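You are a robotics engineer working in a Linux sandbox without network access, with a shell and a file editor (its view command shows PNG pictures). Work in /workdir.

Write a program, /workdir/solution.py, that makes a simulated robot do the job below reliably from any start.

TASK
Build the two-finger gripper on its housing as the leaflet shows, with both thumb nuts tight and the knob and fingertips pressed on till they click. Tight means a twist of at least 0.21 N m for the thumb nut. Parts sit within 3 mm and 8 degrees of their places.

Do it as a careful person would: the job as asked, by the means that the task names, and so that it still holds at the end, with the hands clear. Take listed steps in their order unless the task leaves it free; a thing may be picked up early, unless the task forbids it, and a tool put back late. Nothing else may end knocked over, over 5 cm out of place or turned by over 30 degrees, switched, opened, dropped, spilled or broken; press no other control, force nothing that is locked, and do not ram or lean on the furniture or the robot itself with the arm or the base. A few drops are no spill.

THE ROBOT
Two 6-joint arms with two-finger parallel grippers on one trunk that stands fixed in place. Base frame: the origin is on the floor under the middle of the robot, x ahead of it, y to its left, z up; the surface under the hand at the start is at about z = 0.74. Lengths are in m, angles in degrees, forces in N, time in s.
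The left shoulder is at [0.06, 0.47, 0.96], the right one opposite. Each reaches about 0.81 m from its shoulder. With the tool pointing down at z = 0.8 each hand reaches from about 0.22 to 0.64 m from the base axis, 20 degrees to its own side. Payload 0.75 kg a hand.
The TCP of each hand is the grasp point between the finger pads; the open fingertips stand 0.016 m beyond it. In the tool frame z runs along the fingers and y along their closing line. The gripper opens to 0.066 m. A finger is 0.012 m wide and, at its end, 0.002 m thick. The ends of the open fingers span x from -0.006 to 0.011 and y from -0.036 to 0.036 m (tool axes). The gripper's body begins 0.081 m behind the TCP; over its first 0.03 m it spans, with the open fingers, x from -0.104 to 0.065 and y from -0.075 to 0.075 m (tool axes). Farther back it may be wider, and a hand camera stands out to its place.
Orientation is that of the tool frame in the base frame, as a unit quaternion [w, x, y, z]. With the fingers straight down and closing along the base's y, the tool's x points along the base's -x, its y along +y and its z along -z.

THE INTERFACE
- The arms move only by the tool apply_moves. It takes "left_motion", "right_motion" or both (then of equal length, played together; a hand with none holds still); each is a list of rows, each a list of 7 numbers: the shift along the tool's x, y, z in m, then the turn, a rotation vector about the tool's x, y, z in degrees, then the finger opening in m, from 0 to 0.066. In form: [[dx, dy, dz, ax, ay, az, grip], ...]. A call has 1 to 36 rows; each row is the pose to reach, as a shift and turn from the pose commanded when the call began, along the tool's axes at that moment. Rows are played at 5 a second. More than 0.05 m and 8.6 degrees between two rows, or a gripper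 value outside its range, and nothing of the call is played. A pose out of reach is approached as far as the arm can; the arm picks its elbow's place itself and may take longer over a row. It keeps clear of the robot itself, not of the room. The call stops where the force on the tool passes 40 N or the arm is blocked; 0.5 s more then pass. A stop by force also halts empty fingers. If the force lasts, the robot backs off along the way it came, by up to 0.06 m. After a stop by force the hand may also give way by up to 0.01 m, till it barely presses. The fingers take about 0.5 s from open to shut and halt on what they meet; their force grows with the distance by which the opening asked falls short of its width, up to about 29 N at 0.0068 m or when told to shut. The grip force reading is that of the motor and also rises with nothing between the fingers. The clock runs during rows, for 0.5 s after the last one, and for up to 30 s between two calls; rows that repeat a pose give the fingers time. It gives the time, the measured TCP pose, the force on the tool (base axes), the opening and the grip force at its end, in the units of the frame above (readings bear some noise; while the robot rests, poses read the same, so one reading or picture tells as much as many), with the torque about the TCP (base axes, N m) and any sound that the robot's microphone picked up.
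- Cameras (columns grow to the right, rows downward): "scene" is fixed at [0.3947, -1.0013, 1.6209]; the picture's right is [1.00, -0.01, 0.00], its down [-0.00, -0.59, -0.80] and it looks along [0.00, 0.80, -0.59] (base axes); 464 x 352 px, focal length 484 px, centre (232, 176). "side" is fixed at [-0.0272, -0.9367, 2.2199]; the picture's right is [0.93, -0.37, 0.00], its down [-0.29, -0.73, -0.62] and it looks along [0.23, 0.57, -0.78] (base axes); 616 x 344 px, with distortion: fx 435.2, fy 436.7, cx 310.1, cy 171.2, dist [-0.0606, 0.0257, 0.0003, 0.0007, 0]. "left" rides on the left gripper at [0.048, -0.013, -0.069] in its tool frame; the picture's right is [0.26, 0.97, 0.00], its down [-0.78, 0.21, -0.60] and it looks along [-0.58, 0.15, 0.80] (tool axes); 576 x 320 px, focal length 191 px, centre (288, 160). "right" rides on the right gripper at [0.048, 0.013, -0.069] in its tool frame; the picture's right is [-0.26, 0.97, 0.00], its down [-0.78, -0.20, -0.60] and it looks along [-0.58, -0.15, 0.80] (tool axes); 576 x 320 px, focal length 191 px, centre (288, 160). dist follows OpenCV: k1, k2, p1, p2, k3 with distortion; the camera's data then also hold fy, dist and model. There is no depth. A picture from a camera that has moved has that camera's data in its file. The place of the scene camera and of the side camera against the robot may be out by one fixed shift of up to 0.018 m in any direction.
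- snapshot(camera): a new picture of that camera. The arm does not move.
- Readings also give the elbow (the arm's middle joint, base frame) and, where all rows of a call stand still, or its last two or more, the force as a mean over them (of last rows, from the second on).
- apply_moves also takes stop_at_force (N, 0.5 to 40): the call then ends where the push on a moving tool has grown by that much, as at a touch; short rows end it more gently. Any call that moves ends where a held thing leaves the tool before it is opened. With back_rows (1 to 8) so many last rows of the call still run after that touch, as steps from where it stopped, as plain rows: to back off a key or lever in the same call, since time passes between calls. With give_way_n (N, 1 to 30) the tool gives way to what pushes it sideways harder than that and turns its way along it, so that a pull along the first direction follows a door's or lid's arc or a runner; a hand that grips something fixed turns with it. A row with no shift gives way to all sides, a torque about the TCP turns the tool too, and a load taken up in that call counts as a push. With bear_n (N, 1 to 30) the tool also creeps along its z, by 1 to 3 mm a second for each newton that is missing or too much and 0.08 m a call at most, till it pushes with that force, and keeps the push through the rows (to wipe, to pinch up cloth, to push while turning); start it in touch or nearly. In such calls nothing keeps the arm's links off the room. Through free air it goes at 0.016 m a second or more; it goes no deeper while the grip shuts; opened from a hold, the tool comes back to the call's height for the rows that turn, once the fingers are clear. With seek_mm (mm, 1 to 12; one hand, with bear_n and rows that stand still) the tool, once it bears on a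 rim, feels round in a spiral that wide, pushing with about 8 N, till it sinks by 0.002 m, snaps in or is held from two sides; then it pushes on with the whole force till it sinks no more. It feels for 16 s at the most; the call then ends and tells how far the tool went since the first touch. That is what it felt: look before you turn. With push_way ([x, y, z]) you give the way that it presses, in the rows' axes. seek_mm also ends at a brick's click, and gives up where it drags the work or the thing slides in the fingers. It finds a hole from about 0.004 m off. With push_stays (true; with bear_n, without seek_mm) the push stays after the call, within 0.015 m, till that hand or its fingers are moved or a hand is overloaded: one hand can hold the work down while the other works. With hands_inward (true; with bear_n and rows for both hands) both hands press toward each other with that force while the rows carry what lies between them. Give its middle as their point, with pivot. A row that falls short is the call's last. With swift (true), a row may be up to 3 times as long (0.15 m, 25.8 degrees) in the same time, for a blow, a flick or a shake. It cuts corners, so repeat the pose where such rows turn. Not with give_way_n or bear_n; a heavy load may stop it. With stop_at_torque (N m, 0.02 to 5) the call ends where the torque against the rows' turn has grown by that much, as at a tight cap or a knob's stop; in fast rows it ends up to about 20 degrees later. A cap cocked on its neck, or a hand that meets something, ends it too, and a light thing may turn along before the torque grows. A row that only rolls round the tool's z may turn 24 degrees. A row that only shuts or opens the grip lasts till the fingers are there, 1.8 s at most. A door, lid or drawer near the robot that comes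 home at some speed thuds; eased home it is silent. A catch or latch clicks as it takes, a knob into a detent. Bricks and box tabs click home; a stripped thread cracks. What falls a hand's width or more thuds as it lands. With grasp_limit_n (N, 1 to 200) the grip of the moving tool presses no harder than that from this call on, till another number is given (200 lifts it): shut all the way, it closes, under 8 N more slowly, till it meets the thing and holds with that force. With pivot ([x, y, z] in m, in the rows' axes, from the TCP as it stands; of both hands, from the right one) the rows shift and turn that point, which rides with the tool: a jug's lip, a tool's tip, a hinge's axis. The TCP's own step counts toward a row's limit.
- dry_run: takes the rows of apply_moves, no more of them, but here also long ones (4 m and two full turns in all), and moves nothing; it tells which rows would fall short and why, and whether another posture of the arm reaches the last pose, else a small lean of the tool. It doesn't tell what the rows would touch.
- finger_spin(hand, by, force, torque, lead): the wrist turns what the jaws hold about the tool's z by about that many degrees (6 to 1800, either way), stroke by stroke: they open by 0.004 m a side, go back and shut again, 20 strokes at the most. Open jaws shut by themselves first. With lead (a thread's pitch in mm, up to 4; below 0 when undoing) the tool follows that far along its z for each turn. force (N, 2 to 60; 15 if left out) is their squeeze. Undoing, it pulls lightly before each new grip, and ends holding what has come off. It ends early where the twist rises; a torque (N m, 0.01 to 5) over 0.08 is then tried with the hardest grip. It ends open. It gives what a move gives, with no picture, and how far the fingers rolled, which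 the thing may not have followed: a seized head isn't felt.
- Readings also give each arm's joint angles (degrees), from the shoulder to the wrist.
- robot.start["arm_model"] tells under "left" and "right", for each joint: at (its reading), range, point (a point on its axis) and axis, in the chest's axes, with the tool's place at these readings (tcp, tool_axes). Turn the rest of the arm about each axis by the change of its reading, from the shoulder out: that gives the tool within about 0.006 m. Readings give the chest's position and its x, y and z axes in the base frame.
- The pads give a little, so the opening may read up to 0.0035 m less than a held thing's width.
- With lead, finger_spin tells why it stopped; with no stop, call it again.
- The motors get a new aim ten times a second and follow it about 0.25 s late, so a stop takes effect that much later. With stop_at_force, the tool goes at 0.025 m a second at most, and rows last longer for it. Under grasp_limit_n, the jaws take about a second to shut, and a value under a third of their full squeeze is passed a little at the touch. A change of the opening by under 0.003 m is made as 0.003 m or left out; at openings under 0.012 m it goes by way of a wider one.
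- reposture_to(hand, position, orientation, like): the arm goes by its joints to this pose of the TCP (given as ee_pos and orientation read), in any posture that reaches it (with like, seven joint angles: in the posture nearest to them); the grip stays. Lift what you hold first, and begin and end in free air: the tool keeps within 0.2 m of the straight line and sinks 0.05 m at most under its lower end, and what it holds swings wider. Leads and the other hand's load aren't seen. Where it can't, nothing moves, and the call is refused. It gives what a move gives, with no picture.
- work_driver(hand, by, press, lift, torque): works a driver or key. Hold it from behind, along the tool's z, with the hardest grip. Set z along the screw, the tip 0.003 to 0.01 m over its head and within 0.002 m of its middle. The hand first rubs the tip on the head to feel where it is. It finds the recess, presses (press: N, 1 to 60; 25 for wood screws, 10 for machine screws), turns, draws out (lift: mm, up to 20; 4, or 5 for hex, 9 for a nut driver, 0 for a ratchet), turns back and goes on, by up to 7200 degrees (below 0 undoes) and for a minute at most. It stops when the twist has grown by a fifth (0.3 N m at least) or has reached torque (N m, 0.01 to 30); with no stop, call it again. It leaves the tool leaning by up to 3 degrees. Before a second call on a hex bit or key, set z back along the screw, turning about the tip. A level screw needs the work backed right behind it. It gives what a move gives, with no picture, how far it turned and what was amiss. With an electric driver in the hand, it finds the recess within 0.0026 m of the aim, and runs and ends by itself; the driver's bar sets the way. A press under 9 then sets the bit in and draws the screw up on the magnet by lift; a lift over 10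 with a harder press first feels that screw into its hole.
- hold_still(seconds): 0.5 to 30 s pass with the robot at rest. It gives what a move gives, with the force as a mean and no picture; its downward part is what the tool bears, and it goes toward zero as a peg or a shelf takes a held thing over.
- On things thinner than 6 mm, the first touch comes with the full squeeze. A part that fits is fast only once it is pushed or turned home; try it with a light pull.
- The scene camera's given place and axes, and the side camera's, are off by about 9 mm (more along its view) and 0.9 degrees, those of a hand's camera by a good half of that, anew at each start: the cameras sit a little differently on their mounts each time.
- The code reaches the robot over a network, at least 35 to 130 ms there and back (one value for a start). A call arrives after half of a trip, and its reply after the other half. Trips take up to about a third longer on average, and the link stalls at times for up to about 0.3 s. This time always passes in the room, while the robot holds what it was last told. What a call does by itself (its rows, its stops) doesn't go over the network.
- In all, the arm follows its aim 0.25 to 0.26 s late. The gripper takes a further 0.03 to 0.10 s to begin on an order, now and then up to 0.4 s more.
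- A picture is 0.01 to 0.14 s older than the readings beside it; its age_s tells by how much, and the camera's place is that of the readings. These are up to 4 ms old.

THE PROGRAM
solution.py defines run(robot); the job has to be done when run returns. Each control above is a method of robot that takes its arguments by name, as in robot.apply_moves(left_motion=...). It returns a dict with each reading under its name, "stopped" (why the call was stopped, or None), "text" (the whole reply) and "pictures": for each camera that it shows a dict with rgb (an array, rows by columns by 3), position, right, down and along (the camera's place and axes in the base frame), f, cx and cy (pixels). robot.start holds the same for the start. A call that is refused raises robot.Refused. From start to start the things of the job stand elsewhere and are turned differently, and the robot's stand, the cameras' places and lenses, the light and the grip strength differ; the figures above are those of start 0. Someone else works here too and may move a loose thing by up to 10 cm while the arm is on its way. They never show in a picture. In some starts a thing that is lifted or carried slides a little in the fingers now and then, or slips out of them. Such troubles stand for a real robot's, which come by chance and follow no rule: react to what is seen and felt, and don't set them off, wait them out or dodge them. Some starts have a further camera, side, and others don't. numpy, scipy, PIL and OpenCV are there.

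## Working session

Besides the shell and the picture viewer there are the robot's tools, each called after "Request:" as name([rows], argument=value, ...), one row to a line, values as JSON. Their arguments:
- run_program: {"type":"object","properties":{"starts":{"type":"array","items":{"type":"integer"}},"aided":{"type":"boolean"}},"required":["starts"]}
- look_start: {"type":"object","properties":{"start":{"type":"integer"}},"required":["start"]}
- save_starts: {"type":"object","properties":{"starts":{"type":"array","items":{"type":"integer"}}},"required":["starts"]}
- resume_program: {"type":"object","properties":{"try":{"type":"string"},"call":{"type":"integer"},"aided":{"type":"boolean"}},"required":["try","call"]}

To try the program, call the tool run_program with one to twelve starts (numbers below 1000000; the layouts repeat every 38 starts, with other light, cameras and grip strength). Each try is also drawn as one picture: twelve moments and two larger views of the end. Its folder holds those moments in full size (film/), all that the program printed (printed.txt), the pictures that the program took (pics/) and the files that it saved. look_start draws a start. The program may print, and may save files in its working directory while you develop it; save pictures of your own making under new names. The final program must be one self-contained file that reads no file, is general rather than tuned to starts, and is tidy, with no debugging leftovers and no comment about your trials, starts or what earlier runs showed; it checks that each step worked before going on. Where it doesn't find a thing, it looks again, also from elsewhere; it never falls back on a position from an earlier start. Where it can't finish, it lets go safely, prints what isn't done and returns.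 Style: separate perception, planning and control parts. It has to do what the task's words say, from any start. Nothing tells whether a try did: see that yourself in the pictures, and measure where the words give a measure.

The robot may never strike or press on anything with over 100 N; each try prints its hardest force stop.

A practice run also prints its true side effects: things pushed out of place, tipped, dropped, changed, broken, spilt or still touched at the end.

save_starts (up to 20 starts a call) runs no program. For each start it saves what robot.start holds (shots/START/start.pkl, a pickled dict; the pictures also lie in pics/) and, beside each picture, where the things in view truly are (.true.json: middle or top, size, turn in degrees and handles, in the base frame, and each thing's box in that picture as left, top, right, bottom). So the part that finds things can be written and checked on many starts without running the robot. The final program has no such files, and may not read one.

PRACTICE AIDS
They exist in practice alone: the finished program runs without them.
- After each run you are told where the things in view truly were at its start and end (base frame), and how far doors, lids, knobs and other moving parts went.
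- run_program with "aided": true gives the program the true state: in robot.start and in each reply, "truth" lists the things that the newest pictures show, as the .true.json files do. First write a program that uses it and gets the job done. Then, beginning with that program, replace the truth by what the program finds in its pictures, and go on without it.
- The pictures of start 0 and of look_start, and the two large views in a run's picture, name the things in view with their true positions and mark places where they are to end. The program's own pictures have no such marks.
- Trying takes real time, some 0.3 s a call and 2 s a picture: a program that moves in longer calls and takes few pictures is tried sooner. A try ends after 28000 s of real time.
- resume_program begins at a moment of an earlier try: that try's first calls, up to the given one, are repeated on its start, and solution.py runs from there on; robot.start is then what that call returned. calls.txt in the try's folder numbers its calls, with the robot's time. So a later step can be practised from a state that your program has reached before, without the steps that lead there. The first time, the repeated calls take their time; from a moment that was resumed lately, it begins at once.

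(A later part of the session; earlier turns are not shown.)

```bash
cd /workdir; cat src/e_vision.py
```

```text
# ======================================================================================
# Perception: pictures and edges
# ======================================================================================

def picture_pose(picture):
    u, _, v = np.linalg.svd(np.array([picture["right"], picture["down"], picture["along"]], float).T)
    return frame(picture["position"], u @ v)


def packed(values):
    """A picture of values between -8 and 8, in a form that takes little room."""
    return (np.asarray(values, np.float32) * 4000).astype(np.int16)


def sample(image, pixels, border=cv2.BORDER_CONSTANT):
    """The values of a packed picture at these pixels."""
    return cv2.remap(image, pixels.astype(np.float32), None, cv2.INTER_LINEAR, borderMode=border) / np.float32(4000)


class View:
    """One picture of a hand camera, with the arm's readings and the camera's best known pose.

    Where the picture is blown out to white, an edge that fails to show counts for less.
    """

    GLARE_DISCOUNT = 0.7

    def __init__(self, picture, arm):
        self.arm, self.q, self.opening, self.read_pose = arm, arm.q.copy(), arm.opening, arm.read_pose
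        self.rgb = np.asarray(picture["rgb"])[..., :3]
        self.size = np.array(self.rgb.shape[1::-1])
        self.focal, self.centre = picture["f"], np.array([picture["cx"], picture["cy"]]) - 0.5
        white = max(float(np.percentile(self.rgb[::4, ::4].max(2), 85)), 40.0)
        self.tones = packed(cv2.GaussianBlur((self.rgb.astype(np.float32) * (0.9 / white)) ** 0.6, (0, 0), 0.6))
        self.glare = packed(cv2.erode((self.rgb.min(2) > 243).astype(np.uint8), np.ones((3, 3))))
        self.refresh()

    def refresh(self, tool=None):
        self.tool = self.arm.corrected(self.q, self.read_pose) if tool is None else tool
        self.T = self.tool @ self.arm.mount
        self.eye = self.T[:3, 3]

    def project(self, points):
        P = (points - self.eye) @ self.T[:3, :3]
        return P[..., :2] / np.maximum(P[..., 2:], 1e-3) * self.focal + self.centre

    def contains(self, pixels, margin=3):
        return ((pixels > margin) & (pixels < self.size - 1 - margin)).all(-1)

    def rays(self, pixels):
        flat = (np.asarray(pixels, float) - self.centre) / self.focal
        return np.concatenate([flat, np.ones(flat.shape[:-1] + (1,))], -1) @ self.T[:3, :3].T

    def on_level(self, pixels, z):
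        rays = self.rays(pixels)
        return self.eye + rays * ((z - self.eye[2]) / np.minimum(rays[..., 2:], -1e-3))

    def jaws(self):
        return [(JAW, self.tool @ about_z(0, (0, self.opening / 2, 0))),
                (OTHER_JAW, self.tool @ about_z(0, (0, -self.opening / 2, 0)))]


def hidden_by(eye, points, bodies, grow):
    """Which points are hidden from the eye by one of the bodies, each a shape and its pose."""
    hidden = np.zeros(len(points), bool)
    if not len(points):
        return hidden
    ways = unit(points - eye)
    axis = unit(ways.mean(0))
    cone, far = np.arccos(np.clip((ways @ axis).min(), -1, 1)), np.linalg.norm(points - eye, axis=1).max()
    for shape, T in bodies:
        offset = carry(T, shape.middle) - eye
        distance, radius = np.linalg.norm(offset), shape.radius + grow
        if distance > radius and (distance - radius > far or np.arccos(np.clip(offset @ axis / distance, -1, 1))
                                  > cone + np.arcsin(radius / distance)):
            continue
        back, open_ = inverse(T), np.flatnonzero(~hidden)
        hidden[open_] = shape.hides(carry(back, eye), carry(back, points[open_]), grow)
    return hidden


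def visible_samples(view, shape, T, bodies):
    """The edge samples of a shape that show in a view."""
    eye = carry(inverse(T), view.eye)
    chosen = np.flatnonzero(shape.outline(eye)[0] & shape.marked)
    chosen = chosen[view.contains(view.project(carry(T, shape.points[chosen])))]
    chosen = chosen[~shape.hides(eye, shape.points[chosen])]
    return chosen[~hidden_by(view.eye, carry(T, shape.points[chosen]), bodies, 0.6 * MM)]


class Probe:
    """The picture's edges across each visible edge sample of a posed shape."""

    FAINT = 0.022

    def __init__(self, view, shape, T, chosen, reach):
        self.points = carry(T, shape.points[chosen])
        self.pixels = view.project(self.points)
        along = (view.project(self.points + 0.01 * shape.steps[chosen] @ T[:3, :3].T) - self.pixels) * 100
        self.weights = np.minimum(np.linalg.norm(along, axis=1) / 2.5, 1)
        self.seen = self.weights @ (1 - View.GLARE_DISCOUNT * sample(view.glare, self.pixels[None])[0])
        along = unit(along)
        self.across = np.c_[-along[:, 1], along[:, 0]]
        P = (self.points - view.eye) @ view.T[:3, :3]
        slope = np.c_[self.across, -(self.across * P[:, :2]).sum(1) / P[:, 2]] * (view.focal / P[:, 2:])
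        self.slope = slope @ view.T[:3, :3].T
        offsets = np.arange(-reach - 1, reach + 1.01, 0.5)
        lines = self.pixels[:, None] + self.across[:, None] * offsets[:, None]
        profile = sum(sample(view.tones, lines + k * along[:, None], cv2.BORDER_REPLICATE) for k in (-0.8, 0, 0.8)) / 3
        change = np.linalg.norm(profile[:, 2:] - profile[:, :-2], axis=2)
        before, at, after = change[:, :-2], change[:, 1:-1], change[:, 2:]
        peaks = np.where((at > before) & (at >= after), at, 0)
        best = np.argsort(-peaks, 1)[:, :4]
        before, at, after, peaks = (np.take_along_axis(a, best, 1) for a in (before, at, after, peaks))
        self.found = offsets[2:-2][best] + (peaks > 0) * 0.25 * (before - after) / np.minimum(before - 2 * at + after, -1e-9)
        self.strength = peaks ** 2 / (peaks ** 2 + self.FAINT ** 2) * np.minimum(1, 1.5 * peaks / (peaks[:, :1] + 1e-6))

    def rates(self, centre):
        """Pixels that each sample moves across its edge for a twist of the shape about centre."""
        return np.c_[self.slope, cross(self.points - centre, self.slope)]

    def match(self, shift, sigma):
        """For samples moved by shift: where their edges lie, and how far that is trusted."""
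        likely = self.strength * np.exp(-0.5 * ((self.found - shift[:, None]) / sigma) ** 2)
        total = likely.sum(1)
        return ((likely * self.found).sum(1) / (total + 1e-9),
                self.weights * (self.strength * likely).sum(1) / (total + 0.15))


# ======================================================================================
# Perception: one filter for the arms' calibration and the poses of all things
# ======================================================================================

def spread(shift, angle):
    """Six standard deviations from mm and degrees, each one number or three."""
    return np.r_[np.ones(3) * shift * MM, np.ones(3) * np.radians(angle)]


def twist_map(R, origin, centre):
    """Turns a twist about origin in the axes R into a twist about centre in the base frame."""
    M = np.zeros((6, 6))
    M[:3, :3] = M[3:, 3:] = R
    M[:3, 3:] = cross(R.T, centre - origin).T
    return M


# The quality of a fit that is good enough to go by, and of one that leaves no doubt.
FAIR, SURE = 0.47, 0.64


class Thing:
    """A part or fixture. Its pose is kept against its parent: the table (None), an arm or another thing."""

    def __init__(self, kind, slot):
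        self.kind, self.shape, self.slot = kind, kind.shape, slot
        self.parent, self.local, self.lost = None, np.eye(4), True
        self.least, self.rim, self.narrowest = FAIR, 0.0, 0.0
        self.clicked, self.shaken, self.searches = False, False, 0

    def gone(self):
        return self.lost or isinstance(self.parent, Thing) and self.parent.gone()

    def was_seen(self):
        return self.pose()[2, 3] > TABLE / 2

    def middle(self):
        return carry(self.pose(), self.shape.middle)

    def pose(self, view=None):
        if self.parent is None:
            return self.local
        return (view.tool if view and view.arm is self.parent else self.parent.pose()) @ self.local


class Fit:
    """How well a thing's edges agreed with a picture."""

    def __init__(self, seen=0.0, quality=0.0):
        self.seen, self.quality = seen, quality


class Scene:
    """Keeps the things' poses and the arms' calibration, with their joint covariance."""

    SCALES = ((40, 18.0), (24, 10.0), (14, 5.0), (7, 2.5), (4, 1.2), (3, 0.8))
    JOINT_DOUBT = np.radians([1.2, 1.0, 1.0, 2.5, 1.5, 2.5])
    JOINT_DRIFT = np.radians([0.01, 0.02, 0.03, 0.04, 0.04, 0.03])
    JOINT_FLEX = np.radians([0.07, 0.12, 0.16, 0.18, 0.2, 0.14])

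    def __init__(self, arms):
        self.arms, self.things = arms, []
        self.fixtures, self.table = [(PLATFORM, frame(TABLE * UP))], None
        self.slots = {arm: np.arange(18).reshape(3, 6) + 18 * k for k, arm in enumerate(arms)}
        self.P = np.diag(np.tile(np.r_[self.JOINT_DOUBT, self.JOINT_FLEX, spread(4.5, 0.6)], len(arms)) ** 2)
        self.last_posture = {arm: arm.q.copy() for arm in arms}

    def add(self, kind):
        """A new thing, lost until it is given a pose."""
        self.things.append(Thing(kind, np.arange(6) + len(self.P)))
        self.P = np.pad(self.P, (0, 6))
        return self.things[-1]

    def standing(self, but=()):
        """Shapes and poses of the things that no hand holds."""
        return [(t.shape, t.pose()) for t in self.things if not t.gone() and t not in but and t.parent not in self.arms]

    def put(self, thing, parent, local, doubt):
        """Sets a thing's pose anew."""
        thing.parent, thing.local, thing.lost = parent, local, False
        self.P[thing.slot], self.P[:, thing.slot] = 0, 0
        self.loosen(thing, doubt)

    def loosen(self, thing, doubt, about=None):
        """Allows for a thing having moved. The doubt may be given in another frame, placed in that of its parent."""
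        about = frame(thing.local[:3, 3]) if about is None else about
        M = twist_map(about[:3, :3], about[:3, 3], thing.local[:3, 3]) * doubt
        self.P[np.ix_(thing.slot, thing.slot)] += M @ M.T

    def hand_over(self, thing, parent):
        """Gives a thing another parent where it stands."""
        pose, base = thing.pose(), parent.pose() if parent else np.eye(4)
        F = np.eye(len(self.P))
        relative = self.motion(thing, pose[:3, 3]) - self.motion(parent, pose[:3, 3])
        F[thing.slot] = twist_map(base[:3, :3].T, 0 * UP, 0 * UP) @ relative
        self.P = F @ self.P @ F.T
        thing.parent, thing.local = parent, inverse(base) @ pose

    def with_load(self, thing):
        """A thing's shape together with that of the parts that it carries."""
        load = [solid.moved(t.local) for t in self.things if t.parent is thing for solid in t.shape.solids]
        return Shape(*thing.shape.solids, *load) if load else thing.shape

    def motion(self, body, centre, view=None):
        """The twist of a thing or an arm's tool about centre for each entry of the state."""
        M = np.zeros((6, len(self.P)))
        if isinstance(body, Thing):
            M = self.motion(body.parent, centre, view)
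            pose = body.pose(view)
            M[:, body.slot] = twist_map(pose[:3, :3] @ body.local[:3, :3].T, pose[:3, 3], centre)
        elif body is not None:
            q = view.q if view and view.arm is body else body.q
            M[:, self.slots[body][:2].ravel()] = np.tile(jacobian(body.side, q + body.offsets, centre), 2)
        return M

    def shift(self, x):
        for arm, (bias, flex, mount) in self.slots.items():
            arm.offsets, arm.flex = arm.offsets + np.degrees(x[bias] + x[flex]), arm.flex + np.degrees(x[flex])
            arm.mount = twisted(arm.mount, x[mount], arm.mount[:3, 3])
        for thing in self.things:
            thing.local = twisted(thing.local, x[thing.slot], thing.local[:3, 3])

    def _correct(self, A, error, doubt):
        gain = self.P @ A.T @ np.linalg.inv(A @ self.P @ A.T + np.diag(doubt ** 2))
        self.shift(gain @ error)
        self.P = self.P - gain @ A @ self.P
        self.P = (self.P + self.P.T) / 2

    def sight(self, thing, pose, view):
        """Stands a thing on the table where a view shows it, as unsure of that as of the camera's pose."""
        yaw = 4 if thing.kind.period or 45 < tilt_of(pose) < 135 else 0.01
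        self.put(thing, None, pose, spread([30, 30, 0.05], [0.02, 0.02, 3 * yaw]))
        self.align(thing, pose, view, spread(2, yaw))

    def align(self, thing, pose, view, doubt):
        """Takes in that a view shows a thing at that place on the table, and turned that way."""
        centre, level = thing.pose()[:3, 3], [0, 1, 5]
        A = self.motion(thing, centre) - self.motion(view.arm, centre, view)
        self._correct(A[level], twist_between(thing.pose(), pose, centre)[level], doubt[level])

    def bodies(self, view, but=None):
        return [(t.shape, t.pose(view)) for t in self.things if t is not but and not t.gone()] + view.jaws()

    def _model(self, view, targets):
        """For the targets' twists against the camera: their poses, Jacobian and what the state leaves unexplained."""
        poses = [target.pose(view) if isinstance(target, Thing) else view.jaws()[target][1] for target in targets]
        shapes = [target.shape if isinstance(target, Thing) else view.jaws()[target][0] for target in targets]
        A, wobble, noise, centres = [], [], np.zeros((6 * len(targets),) * 2), []
        for k, (target, shape, pose) in enumerate(zip(targets, shapes, poses)):
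            body = target if isinstance(target, Thing) else view.arm
            centre = carry(pose, shape.middle)
            camera = self.motion(view.arm, centre, view)
            camera[:, self.slots[view.arm][2]] = twist_map(view.tool[:3, :3], view.eye, centre)
            A.append(self.motion(body, centre, view) - camera)
            rides = body is view.arm or body.parent is view.arm
            wobble.append(twist_map(np.eye(3), view.tool[:3, 3], centre) * spread(0.12, 0.04) * (not rides))
            distance, ray = np.linalg.norm(centre - view.eye), unit(centre - view.eye)
            blur = 0.25 * distance / view.focal + 0.05 * MM
            block = np.diag(np.repeat([blur, blur / shape.radius], 3) ** 2)
            block[:3, :3] += np.outer(ray, ray) * (1.2 * blur * distance / shape.radius) ** 2
            noise[6 * k:6 * k + 6, 6 * k:6 * k + 6] = block
            centres.append(centre)
        wobble = np.vstack(wobble)
        return shapes, poses, centres, np.vstack(A), noise + wobble @ wobble.T

    def _fit(self, view, targets):
        """Fits the targets from coarse to fine; moves the state and returns what it takes to finish or undo that."""
        moved, extra = np.zeros(len(self.P)), np.zeros((len(targets), 6))
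        fits, probes = [Fit() for _ in targets], [None] * len(targets)
        scales = None
        while scales is None or scales:
            view.refresh()
            shapes, poses, centres, A, noise = self._model(view, targets)
            S = A @ self.P @ A.T + noise
            if scales is None:
                doubts = [view.focal * np.sqrt(np.trace(S[6 * k:6 * k + 3, 6 * k:6 * k + 3]) / 3 + np.trace(
                    S[6 * k + 3:6 * k + 6, 6 * k + 3:6 * k + 6]) * shapes[k].radius ** 2 / 12) / np.linalg.norm(c - view.eye)
                    for k, c in enumerate(centres)]
                scales = [s for s in self.SCALES if s[1] <= max(1.6 * max(doubts), 1.3)] + [self.SCALES[-1]]
            reach, sigma = scales.pop(0)
            rates = []
            for k, target in enumerate(targets):
                pose, probes[k] = twisted(poses[k], extra[k], centres[k]), None
                if sigma <= max(2.5 * doubts[k], 2.5):
                    others = [b for b in self.bodies(view, target) if b[0] is not shapes[k] or isinstance(target, Thing)]
                    chosen = visible_samples(view, shapes[k], pose, others)
                    if len(chosen) >= 6:
                        stride = 2 if sigma > 2 and len(chosen) > 150 else 1
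                        probes[k] = Probe(view, shapes[k], pose, chosen[::stride], reach)
                rates.append(probes[k] and probes[k].rates(centres[k]))
            prior, r = np.linalg.inv(S), extra.copy()
            for _ in range(6):
                H, b = prior.copy(), -prior @ A @ moved
                for k, (probe, J) in enumerate(zip(probes, rates)):
                    if probe:
                        found, weight = probe.match(J @ (r[k] - extra[k]), sigma)
                        fits[k] = Fit(probe.seen, min(weight.sum() / probe.seen, 1))
                        weighted = J.T * (weight * 0.35 / sigma ** 2)
                        H[6 * k:6 * k + 6, 6 * k:6 * k + 6] += weighted @ J
                        b[6 * k:6 * k + 6] += weighted @ (found + J @ extra[k])
                    else:
                        fits[k] = Fit()
                r = np.linalg.solve(H, b).reshape(-1, 6)
            pull = prior @ (r.ravel() + A @ moved)
            step = self.P @ A.T @ pull - moved
            self.shift(step)
            moved, extra = moved + step, (noise @ pull).reshape(-1, 6)
        gain = self.P @ A.T
        return fits, self.P - gain @ (prior - prior @ np.linalg.solve(H, prior)) @ gain.T

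    def state(self):
        return ([(a.offsets, a.flex, a.mount) for a in self.arms], [(t.parent, t.local, t.lost) for t in self.things],
                self.P.copy(), dict(self.last_posture))

    def restore(self, state):
        for arm, calibration in zip(self.arms, state[0]):
            arm.offsets, arm.flex, arm.mount = calibration
        for thing, (parent, local, lost) in zip(self.things, state[1]):
            thing.parent, thing.local, thing.lost = parent, local, lost
        self.P, self.last_posture = state[2].copy(), dict(state[3])

    def in_view(self, view, within):
        near = [t for t in self.things if not t.gone() and t.parent not in [a for a in self.arms if a is not view.arm]]
        middles = [carry(t.pose(view), t.shape.middle) for t in near]
        return [t for t, m in zip(near, middles) if np.linalg.norm(m - view.eye) < within + 2 * t.shape.radius
                and view.contains(view.project(m), -view.focal * t.shape.radius / np.linalg.norm(m - view.eye))]

    def follow(self, arm, q):
        """Lets what was learnt of an arm's flex in one posture fade on the way to another."""
        if q is self.last_posture[arm]:
            return
        travel = np.abs(q - self.last_posture[arm]).sum() + 1
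        self.last_posture[arm] = q
        keep, (bias, flex, _) = np.exp(-travel / 50), self.slots[arm]
        arm.offsets, arm.flex = arm.offsets - (1 - keep) * arm.flex, keep * arm.flex
        self.P[flex] *= keep
        self.P[:, flex] *= keep
        self.P[flex, flex] += (1 - keep ** 2) * self.JOINT_FLEX ** 2
        self.P[bias, bias] += self.JOINT_DRIFT ** 2 * travel / 60

    def try_pose(self, view, thing, local, doubt, about=None):
        """How a thing would fit a view if it began at another pose with more doubt, and the pose that it would end at."""
        before = self.state()
        thing.local = local
        self.loosen(thing, doubt, about)
        fit, local = self._fit(view, [0, 1, thing])[0][2], thing.local
        self.restore(before)
        view.refresh()
        return fit, local

    def track(self, view, part):
        """Follows a held part that has slid along the pads or swung between them, the more readily if it was shaken."""
        down = -view.tool[2, :3] * [1, 0, 1]
        pads = frame(PAD, turn([0, np.arctan2(down[0], down[2]), 0]))
        sinking, swinging = spread([0, 0, 2.5], 0), spread([1, 0.1, 2.5], [0.7, 6, 0.7])
        steady, local = self.try_pose(view, part, part.local, sinking, pads)
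        if steady.seen < 10:
            return
        if steady.quality > part.least and abs((local - part.local)[:3, 3] @ down) > 1.2 * MM:
            note('  SANK %.1f' % ((local - part.local)[:3, 3] @ down * 1e3)) #D
            self.loosen(part, sinking, pads)
        margin, caution, greed = (0.07, 0.35, 0.08) if part.shaken else (0.1, 1, 0)
        best, part.shaken = (steady.quality + margin, None), False
        for drop, swing in [(d, s) for d in (0, 5, -5, 10, -10) for s in (0, 14, -14, 28, -28)]:
            if best[0] > 0.78:
                break
            guess = twisted(local, np.r_[drop * MM * down, 0, np.radians(swing), 0], PAD)
            fit, slid = self.try_pose(view, part, guess, swinging, pads)
            twist, shown = twist_between(local, slid, PAD), fit.seen / steady.seen
            score = (fit.quality * min(shown / 0.7, 1) + greed * np.log(np.clip(shown, 0.5, 2))
                     - caution * (0.004 * np.linalg.norm(twist[:3]) / MM + 0.15 * abs(twist[4])))
            if score > best[0] and fit.quality > part.least:
                best = score, slid
        if best[1] is not None:
            note('  SLID %.2f %.2f' % (steady.quality, best[0]), mmdeg(twist_between(part.local, best[1], PAD))) #D
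            part.local = best[1]
            self.loosen(part, swinging / 2, pads)

    def catch(self, view, thing):
        """Widens the doubt about a thing, and about the arm, where a view shows it farther off than expected."""
        doubt = spread([2.5, 2.5, 0], [0, 0, 2 if thing.kind.period else 0])
        steady = self.try_pose(view, thing, thing.local, 0 * doubt)[0]
        if steady.seen and steady.quality < SURE:
            before, flex = self.state(), self.slots[view.arm][1]
            self.P[flex, flex] += (2 * self.JOINT_FLEX) ** 2
            self.loosen(thing, doubt)
            if self.try_pose(view, thing, thing.local, 0 * doubt)[0].quality < max(steady.quality + 0.08, thing.least):
                self.restore(before)
            else: #D
                note('  CAUGHT', thing.kind.name, '%.2f' % steady.quality) #D

    def observe(self, view, things=None):
        """Takes a picture in. Things that don't fit it are left as they were. Returns the fit of each."""
        self.follow(view.arm, view.q)
        view.refresh()
        targets = [0, 1] + list(self.in_view(view, 0.28) if things is None else things)
        before, results = self.state(), {}
        while targets:
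            fits, P = self._fit(view, targets)
            results.update(zip(targets, fits))
            good = [t for t, fit in zip(targets, fits) if fit.quality >= getattr(t, "least", FAIR) or not fit.seen]
            if len(good) == len(targets):
                self.P = (P + P.T) / 2
                break
            self.restore(before)
            targets = [t for t in good if results[t].seen]
        view.refresh()
        return results
```

```bash
cd /workdir; cat src/f_finding.py
```

```text
# ======================================================================================
# Perception: finding things
# ======================================================================================

# Ranges of brightness, red over green and blue over green, all as logarithms against the table's wood.
COLOURS = {
    "black": ((-9, -0.2, -0.25), (-0.8, 0.2, 0.28)), "blue": ((-0.8, -0.7, 0.3), (0.2, -0.35, 0.7)),
    "brass": ((-1.4, 0.08, -1.6), (0.2, 0.33, -0.25)), "green": ((-1.9, -0.9, -0.9), (-0.4, -0.14, 0.03)),
    "navy": ((-1.6, -0.4, 0.36), (-0.3, 0.05, 1.2)), "orange": ((-1.1, 0.38, -1.2), (0.0, 0.66, -0.2)),
    "red": ((-1.3, 0.55, -0.2), (-0.1, 1.3, 0.25)), "slate": ((-1.4, -0.26, 0.18), (-0.35, -0.09, 0.38)),
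    "steel": ((-0.85, -0.2, -0.08), (0.5, 0.04, 0.28)), "white": ((-0.15, -0.19, 0.07), (0.6, -0.06, 0.26))}
COLOUR_BLUR = np.array([0.15, 0.04, 0.05], np.float32)
WHOLE_TABLE = (0.17, 0.74, -0.62, 0.62)
ON_PEG = spread([0.5, 0.5, 0.2], [0.3, 0.3, 0.01])


def around(place, reach):
    """The region of the table within reach of a place."""
    return max(place[0] - reach, WHOLE_TABLE[0]), place[0] + reach, place[1] - reach, place[1] + reach


def silhouette(view, bodies, grow):
    """The pixels that bodies cover, and those within grow of them."""
    mask = np.zeros(view.size[::-1], np.uint8)
    for shape, T in bodies:
        for solid in shape.solids:
            corners = carry(T, solid.corners)
            corners = corners[(corners - view.eye) @ view.T[:3, 2] > 2 * MM]
            if len(corners) > 2:
                cv2.fillConvexPoly(mask, cv2.convexHull(np.clip(view.project(corners), -2e4, 2e4).round().astype(np.int32)), 1)
    return cv2.dilate(mask, np.ones((2 * grow + 1,) * 2, np.uint8)) > 0


class Clues:
    """A view's colours against the table's and its edges, wherever nothing known explains them."""

    def __init__(self, view):
        self.view = view
        rgb = cv2.GaussianBlur(view.rgb.astype(np.float32), (0, 0), 0.7)
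        red, green, blue = np.moveaxis(rgb, 2, 0)
        warm = (red > 1.15 * blue) & (green > 1.04 * blue) & (red > 0.5 * np.percentile(red[::4, ::4], 80))
        wood = np.median(rgb[warm], 0) if warm.any() else np.float32([200, 200, 200])
        self.glare = (view.glare > 0) & (wood[0] > 248)
        logs = np.log((rgb / wood + 0.1) / 1.1)
        hues = np.dstack([logs.mean(2), logs[..., 0] - logs[..., 1], logs[..., 2] - logs[..., 1]]).astype(np.float32)
        wooden = np.maximum(np.exp(-0.5 * ((hues / np.float32([0.35, 0.05, 0.07])) ** 2).sum(2)), self.glare)
        level = cv2.GaussianBlur(hues * wooden[..., None], (0, 0), 12) / (cv2.GaussianBlur(wooden, (0, 0), 12)[..., None] + 0.01)
        off = np.maximum(np.abs(hues - level) - np.float32([0.05, 0.01, 0.02]), 0) / np.float32([0.13, 0.025, 0.04])
        self.hues = packed(np.dstack([hues, np.exp(-0.5 * (off ** 2).sum(2))]))
        gx, gy = (cv2.Sobel(view.tones / np.float32(4000), cv2.CV_32F, *order) / 8 for order in ((1, 0), (0, 1)))
        tensor = np.dstack([(gx * gx).sum(2), (gx * gy).sum(2), (gy * gy).sum(2)])
        energy = tensor[..., :1] + tensor[..., 2:]
        self.edges = packed(1.3 * tensor / (energy + 0.25 * cv2.dilate(energy, np.ones((5, 5)))[..., None] + 0.024 ** 2))
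        self.jaws = silhouette(view, view.jaws(), 5)
        self.explain([], None)

    def explain(self, bodies, table):
        """Leaves open what is neither one of the bodies nor beyond the table's bounds."""
        closed = self.jaws | silhouette(self.view, bodies, 1)
        if table:
            x, y, _ = np.moveaxis(self.view.on_level(np.indices(self.view.size).T, TABLE), 2, 0)
            closed |= (x < table[0]) | (x > table[1]) | (y < table[2]) | (y > table[3])
        self.open = packed(~closed * (1 - View.GLARE_DISCOUNT * self.glare))

    def colour(self, pixels, names):
        """From 1 where pixels have the named colours to -1 where they have not."""
        hues = sample(self.hues, pixels)
        low, high = (np.array([COLOURS[name][k] for name in names], np.float32) for k in (0, 1))
        within = np.exp(-0.5 * (((hues[..., :3] - np.clip(hues[..., :3], low, high)) / COLOUR_BLUR) ** 2).sum(-1))
        return within * (2 - 1.4 * hues[..., 3]) - 1

    def rate(self, shape, T, shifts):
        """For a shape at T moved by each shift: the evidence of its edges, that of its colours, and how much of it shows."""
        view, eye = self.view, carry(inverse(T), self.view.eye)
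        chosen = np.flatnonzero(shape.outline(eye)[0])
        chosen = chosen[::len(chosen) // 160 + 1]
        chosen = chosen[~shape.hides(eye, shape.points[chosen])]
        faces, names, angle = shape.surface(eye, 50)
        if not len(chosen) or not len(faces):
            return np.zeros((3, len(shifts)))
        points = carry(T, shape.points[chosen])
        along = view.project(points + 0.1 * shape.steps[chosen] @ T[:3, :3].T) - view.project(points)
        lengths, (tx, ty) = np.linalg.norm(along, axis=1), unit(along).T
        pixels = view.project(points + shifts[:, None])
        edges = (sample(self.edges, pixels) * np.c_[ty * ty - 0.4 * tx * tx, -2.8 * tx * ty, tx * tx - 0.4 * ty * ty]).sum(2)
        edges = (edges * sample(self.open, pixels)) @ lengths / (lengths.sum() + 1e-9)
        pixels = view.project(carry(T, faces) + shifts[:, None])
        shown = sample(self.open, pixels)
        size = view.focal * np.sqrt(angle * len(faces))
        return size * np.array([edges, (self.colour(pixels, names) * shown).mean(1), shown.mean(1)])


class Sighting:
    """A pose at which pictures show a kind of thing, and how well they do."""

    def __init__(self, shape, pose, evidence, clues):
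        self.pose, self.middle, self.clues = pose, carry(pose, shape.middle), clues
        self.score = merit(evidence)
        self.edges, self.colour = evidence[:2] / (evidence[2] + 6)
        quality = self.score / (evidence[2] + 6)
        self.likely = self.edges > 0.24 and quality > 0.24 and self.score > 6
        self.certain = self.edges > 0.3 and quality > 0.35 and self.score > 16


def merit(evidence):
    edges, colour, shown = evidence
    return edges + 0.35 * colour - 0.22 * shown


def level_grid(x0, x1, y0, y1, pitch):
    x, y = np.meshgrid(np.arange(x0, x1 + 1e-9, pitch), np.arange(y0, y1 + 1e-9, pitch), indexing="ij")
    return np.dstack([x, y, 0 * x])


def likely_places(shape, rest, all_clues, region):
    """Places in a region of the table, those first at which the pictures have most of a shape's colour."""
    pitch, corners = 4 * MM, carry(rest, shape.corners)
    grid, height = level_grid(*region, pitch) + TABLE * UP, min(corners[:, 2].max(), 0.055)
    names = shape.surface(shape.middle + [0.1, 0.1, 0.3], 50)[1]
    name = "steel" if names.count("steel") > 0.7 * len(names) else max(sorted(set(names) - {"steel"}), key=names.count)
    total, weight = np.zeros(grid.shape[:2]), np.zeros(grid.shape[:2])
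    for clues in all_clues:
        for share in (0.25, 0.7):
            pixels = clues.view.project(grid + share * height * UP)
            shown = sample(clues.open, pixels) * np.minimum(0.25 / np.linalg.norm(grid - clues.view.eye, axis=2), 1) ** 3
            value = np.maximum(clues.colour(pixels, [name]), 0)
            if name == "steel":
                value = (value + sample(clues.edges, pixels)[..., ::2].sum(2)) / 2
            total, weight = total + shown * value, weight + shown
    width = np.ptp(corners[:, :2], axis=0).max()
    heat = cv2.GaussianBlur(total / (weight + 1), (0, 0), width / 4.5 / pitch)
    heat -= 0.7 * cv2.GaussianBlur(heat, (0, 0), (width / 2 + 8 * MM) / pitch)
    peaks = np.argwhere((heat >= cv2.dilate(heat, np.ones((7, 7)))) & (heat > 0.01))
    return [grid[i, j] for i, j in sorted(peaks, key=lambda p: -heat[tuple(p)])]


def best_clues(all_clues, point, count=5):
    """The views that show a point best."""
    def worth(clues):
        ring = clues.view.project(point + disc(40, 0, sides=8) * MM)
        return sample(clues.open, ring[None]).mean() / max(np.linalg.norm(point - clues.view.eye), 0.2) ** 2

    return [c for c in sorted(all_clues, key=worth, reverse=True)[:count] if worth(c) > 1.5]


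def search(shape, rest, period, clues, place, radius):
    """The best pose of a shape that rests on the table within radius of a place, turned any way."""
    corners = carry(rest, shape.corners)
    centred = frame(np.r_[-(corners.min(0) + corners.max(0))[:2] / 2, 0]) @ rest
    reach = np.ptp(corners[:, :2], axis=0).max() / 2

    def best(yaws, about, span, pitch, count=1):
        shifts = level_grid(-span, span, -span, span, pitch).reshape(-1, 3)
        results = []
        for yaw in yaws:
            evidence = sum(c.rate(shape, about_z(yaw, about) @ centred, shifts) for c in clues)
            merits = merit(evidence)
            results += [(merits[k], yaw, about + shifts[k], evidence[:, k]) for k in np.argsort(-merits)[:count]]
        return sorted(results, key=lambda r: -r[0])

    def apart(a, b):
        return abs(wrap(a[1] - b[1], period or 360)) > 2.1 * step or np.linalg.norm(a[2] - b[2]) > 3.1 * pitch

    pitch, large = max(reach / 16, 1.6 * MM), reach > 0.05
    step = min(np.degrees(2 * pitch / reach), period / 3) if period else 0
    starts = []
    for result in best(np.arange(0, period, step) if period else [0], place, radius, pitch, 12 if large else 1):
        if len(starts) < (10 if large else 3) and all(apart(result, other) for other in starts):
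            starts.append(result)
    finals = []
    for _, yaw, about, _ in starts:
        for share in (0.4, 0.15):
            final = best(yaw + step * share * np.arange(-1, 2) if period else [0], about, 4 * pitch * share, pitch * share)[0]
            _, yaw, about, _ = final
        finals.append(final)
    _, yaw, about, evidence = max(finals, key=lambda r: r[0])
    return Sighting(shape, about_z(yaw, about) @ centred, evidence, clues)


def sightings(shape, period, all_clues, region, rest=np.eye(4), views=5, places=10):
    """Where in a region the pictures show a shape, the best first."""
    found = []
    apart = np.ptp(carry(rest, shape.corners)[:, :2], axis=0).max() / 2 + 6 * MM
    for place in likely_places(shape, rest, all_clues, region)[:places]:
        clues = best_clues(all_clues, place + 0.01 * UP, views)
        if clues and all(np.linalg.norm((s.middle - place)[:2]) > apart for s in found if s.likely):
            radius = 8 * MM + 0.4 * shape.radius
            found.append(search(shape, rest, period, clues, place, radius))
            if found[-1].likely and np.abs(found[-1].middle - place)[:2].max() > 0.7 * radius:
                again = search(shape, rest, period, clues, np.r_[found[-1].middle[:2], TABLE], radius)
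                found[-1] = max(found[-1], again, key=lambda s: s.score)
            if found[-1].certain and found[-1].edges > 0.44:
                break
    return sorted(found, key=lambda s: -s.score)


@functools.cache
def toppled(kind):
    """The poses in which a part may rest on the table once it has fallen over."""
    if not kind.grips or kind is WASHER:
        return []
    R = axis_turn(1, np.arange(55, 136))[:, None] @ axis_turn(2, np.arange(kind.period) if kind.period > 90 else [0])
    height = kind.centre_height(R)
    stable = height == minimum_filter(height, (13, 31), mode=("nearest", "wrap"))
    return [frame(-(kind.shape.corners @ way[2]).min() * UP, way) for way in R[1:-1][stable[1:-1]]]


def bare_table(all_clues):
    """A grid on the table, and how surely the pictures show bare wood at its points, at best and on average; 0.5 if unseen."""
    grid = level_grid(0.1, 0.9, -0.75, 0.75, 4 * MM) + TABLE * UP
    wood, shown = [], []
    for clues in all_clues:
        near, pixels = np.linalg.norm(grid - clues.view.eye, axis=2) < 0.5, clues.view.project(grid)
        telling = ~clues.jaws & (cv2.dilate(clues.glare.astype(np.uint8), np.ones((11, 11))) == 0)
        wood.append(near * sample(clues.hues[..., 3] * telling, pixels))
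        shown.append(near * sample(packed(telling), pixels))
    shown = np.sum(shown, 0)
    return grid, np.where(shown > 0.5, np.max(wood, 0), 0.5), (np.sum(wood, 0) + 0.005) / (shown + 0.01)


def table_bounds(grid, wood):
    """The table's edges, as met on the way out from its middle. An edge in the platform's shadow is taken to lie under it."""
    x, y = grid[:, 0, 0], grid[0, :, 1]
    near = x[(np.median(wood[:, np.abs(y) < 0.45], 1) < 0.6) & (x < 0.32)].max(initial=0) + 8 * MM
    off = np.median(wood[np.abs(x - 0.45) < 0.15], 0) < 0.4
    return (near if near > 0.2 else 0.175, 0.8,
            y[off & (y < -0.55)].max(initial=-0.75) + 0.01, y[off & (y > 0.55)].min(initial=0.75) - 0.01)


def leaflet_pose(grid, wood):
    """The middle of the leaflet's lower edge: bare wood before and beside it, none behind."""
    pitch, half = grid[1, 0, 0] - grid[0, 0, 0], LEAFLET_WIDTH * MM / 2
    local = level_grid(-0.1, 0.1, -0.28, 0.28, pitch)
    best = -np.inf, None
    for yaw in np.arange(-25, 25.1, 1.0):
        x, y, _ = np.moveaxis(local @ about_z(yaw)[:3, :3], 2, 0)
        pattern = ((x > -0.015) & (x < 0.06) & (np.abs(y) < half + 0.015)) * np.where((x > 0) & (np.abs(y) < half), -1, 1)
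        fit = cv2.filter2D(wood - 0.5, -1, pattern.astype(np.float32), borderType=cv2.BORDER_CONSTANT)
        fit[(grid[..., 0] < 0.45) | (grid[..., 0] > 0.78)] = -np.inf
        best = max(best, (fit.max(), about_z(yaw, grid.reshape(-1, 3)[fit.argmax()])), key=lambda b: b[0])
    return best[1]


class Survey:
    """Finds things in a set of views and enters them in the scene."""

    def __init__(self, scene):
        self.scene, self.clues = scene, []

    def add(self, views):
        self.clues += [Clues(view) for view in views]
        self.register()

    def register(self):
        """Sets each view's pose by the things that it shows."""
        for clues in self.clues:
            before = self.scene.state()
            self.scene.observe(clues.view, self.scene.in_view(clues.view, 0.35))
            self.scene.restore(before)
        self.explain()

    def explain(self):
        for clues in self.clues:
            clues.explain(self.scene.bodies(clues.view) + self.scene.fixtures, self.scene.table)

    def enter(self, thing, sighting, arms=None, views=3):
        """Enters a thing where it was sighted, unless its edges fail to fit the pictures closely. Tells whether it did."""
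        scene, first = self.scene, sighting.clues[0].view
        looks = [clues.view for arm in arms or sorted(scene.arms, key=lambda a: a is not first.arm)
                 for clues in best_clues([c for c in self.clues if c.view.arm is arm], sighting.pose[:3, 3], views)]
        before, poses = scene.state(), [view.tool for view in looks]
        scene.sight(thing, sighting.pose, first)
        return self.verify(thing, looks, FAIR + 0.06 - 0.04 * thing.searches * sighting.likely, before, poses)

    def verify(self, thing, looks, least, before, poses):
        """Keeps a thing just entered if its edges fit these views well enough; else goes back to the state and poses before."""
        fits = [self.scene.observe(view, [thing])[thing] for view in looks]
        quality = sum(fit.quality * fit.seen ** 2 for fit in fits) / (sum(fit.seen ** 2 for fit in fits) + 20)
        note('  enter', thing.kind.name, '%.2f' % quality, *['%.2f/%d' % (f.quality, f.seen) for f in fits]) if quality < 0.55 or thing.kind is WASHER else 0 #D
        self.quality = quality #D
        if quality < least:
            self.scene.restore(before)
            for view, tool in zip(looks, poses):
                view.refresh(tool)
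        if thing.shape.radius > 0.05:
            self.register()
        self.explain()
        return not thing.lost

    def find_on_pegs(self, washer, holder):
        """Enters a washer on a free peg of the holder, if the pictures show it there."""
        for peg in PEGS:
            place = carry(holder.pose(), peg[:3, 3])
            free = all(t is holder or t.gone() or np.linalg.norm(t.middle() - place) > 0.015 for t in self.scene.things)
            if washer.lost and free:
                looks = [c.view for c in self.clues if c.view.contains(c.view.project(place), 15)]
                looks = sorted(looks, key=lambda view: np.linalg.norm(view.eye - place))[:4]
                before, poses = self.scene.state(), [view.tool for view in looks]
                self.scene.put(washer, holder, peg, ON_PEG)
                self.verify(washer, looks, SURE, before, poses)

    def locate(self, housing):
        """Finds the housing, by the arm that sees it best."""
        found = sightings(housing.shape, 360, self.clues, (0.25, 0.62, -0.35, 0.35), views=1)
        return any(self.enter(housing, s, [s.clues[0].view.arm], 6) for s in found if s.likely)

    def calibrate(self, housing, views):
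        """Learns an arm's errors from its pictures of the housing."""
        for view in views:
            before, pose = self.scene.state(), housing.pose()
            if self.scene.observe(view, [housing])[housing].quality < SURE:
                self.scene.restore(before)
                view.refresh()
                seen = search(housing.shape, np.eye(4), 360, [Clues(view)], pose[:3, 3], 45 * MM)
                if seen.likely:
                    half_turns = round(yaw_of(inverse(pose) @ seen.pose) / 180)
                    self.scene.align(housing, seen.pose @ about_z(180 * half_turns), view, spread(4, 2))
                note('  aligned', seen.likely, mmdeg(twist_between(pose, seen.pose, pose[:3, 3]))) #D
                self.scene.observe(view, [housing])
        self.add(views)

    def lay_out(self, housing):
        """Finds which way round the housing stands, the table's bounds and the leaflet."""
        housing.lost, place = True, housing.pose()[:3, 3]
        self.explain()
        again = search(housing.shape, np.eye(4), 360, best_clues(self.clues, place), place, 5 * MM)
        if abs(yaw_of(inverse(again.pose) @ housing.local)) > 90:
            housing.local = housing.local @ about_z(180)
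        housing.lost = False
        grid, best, mean = bare_table(self.clues)
        self.scene.table = table_bounds(grid, mean)
        self.scene.fixtures[1:] = [(LEAFLET, leaflet_pose(grid, best))]
        self.explain()

    def candidates(self, thing, region):
        """Sightings of a thing, the best first. A part that was seen before may have toppled since."""
        found = sightings(self.scene.with_load(thing), thing.kind.period, self.clues, region)
        for rest in toppled(thing.kind) if thing.was_seen() else ():
            found += sightings(thing.shape, 360, self.clues, region, rest, places=4)
        return sorted(found, key=lambda s: -s.score)
```

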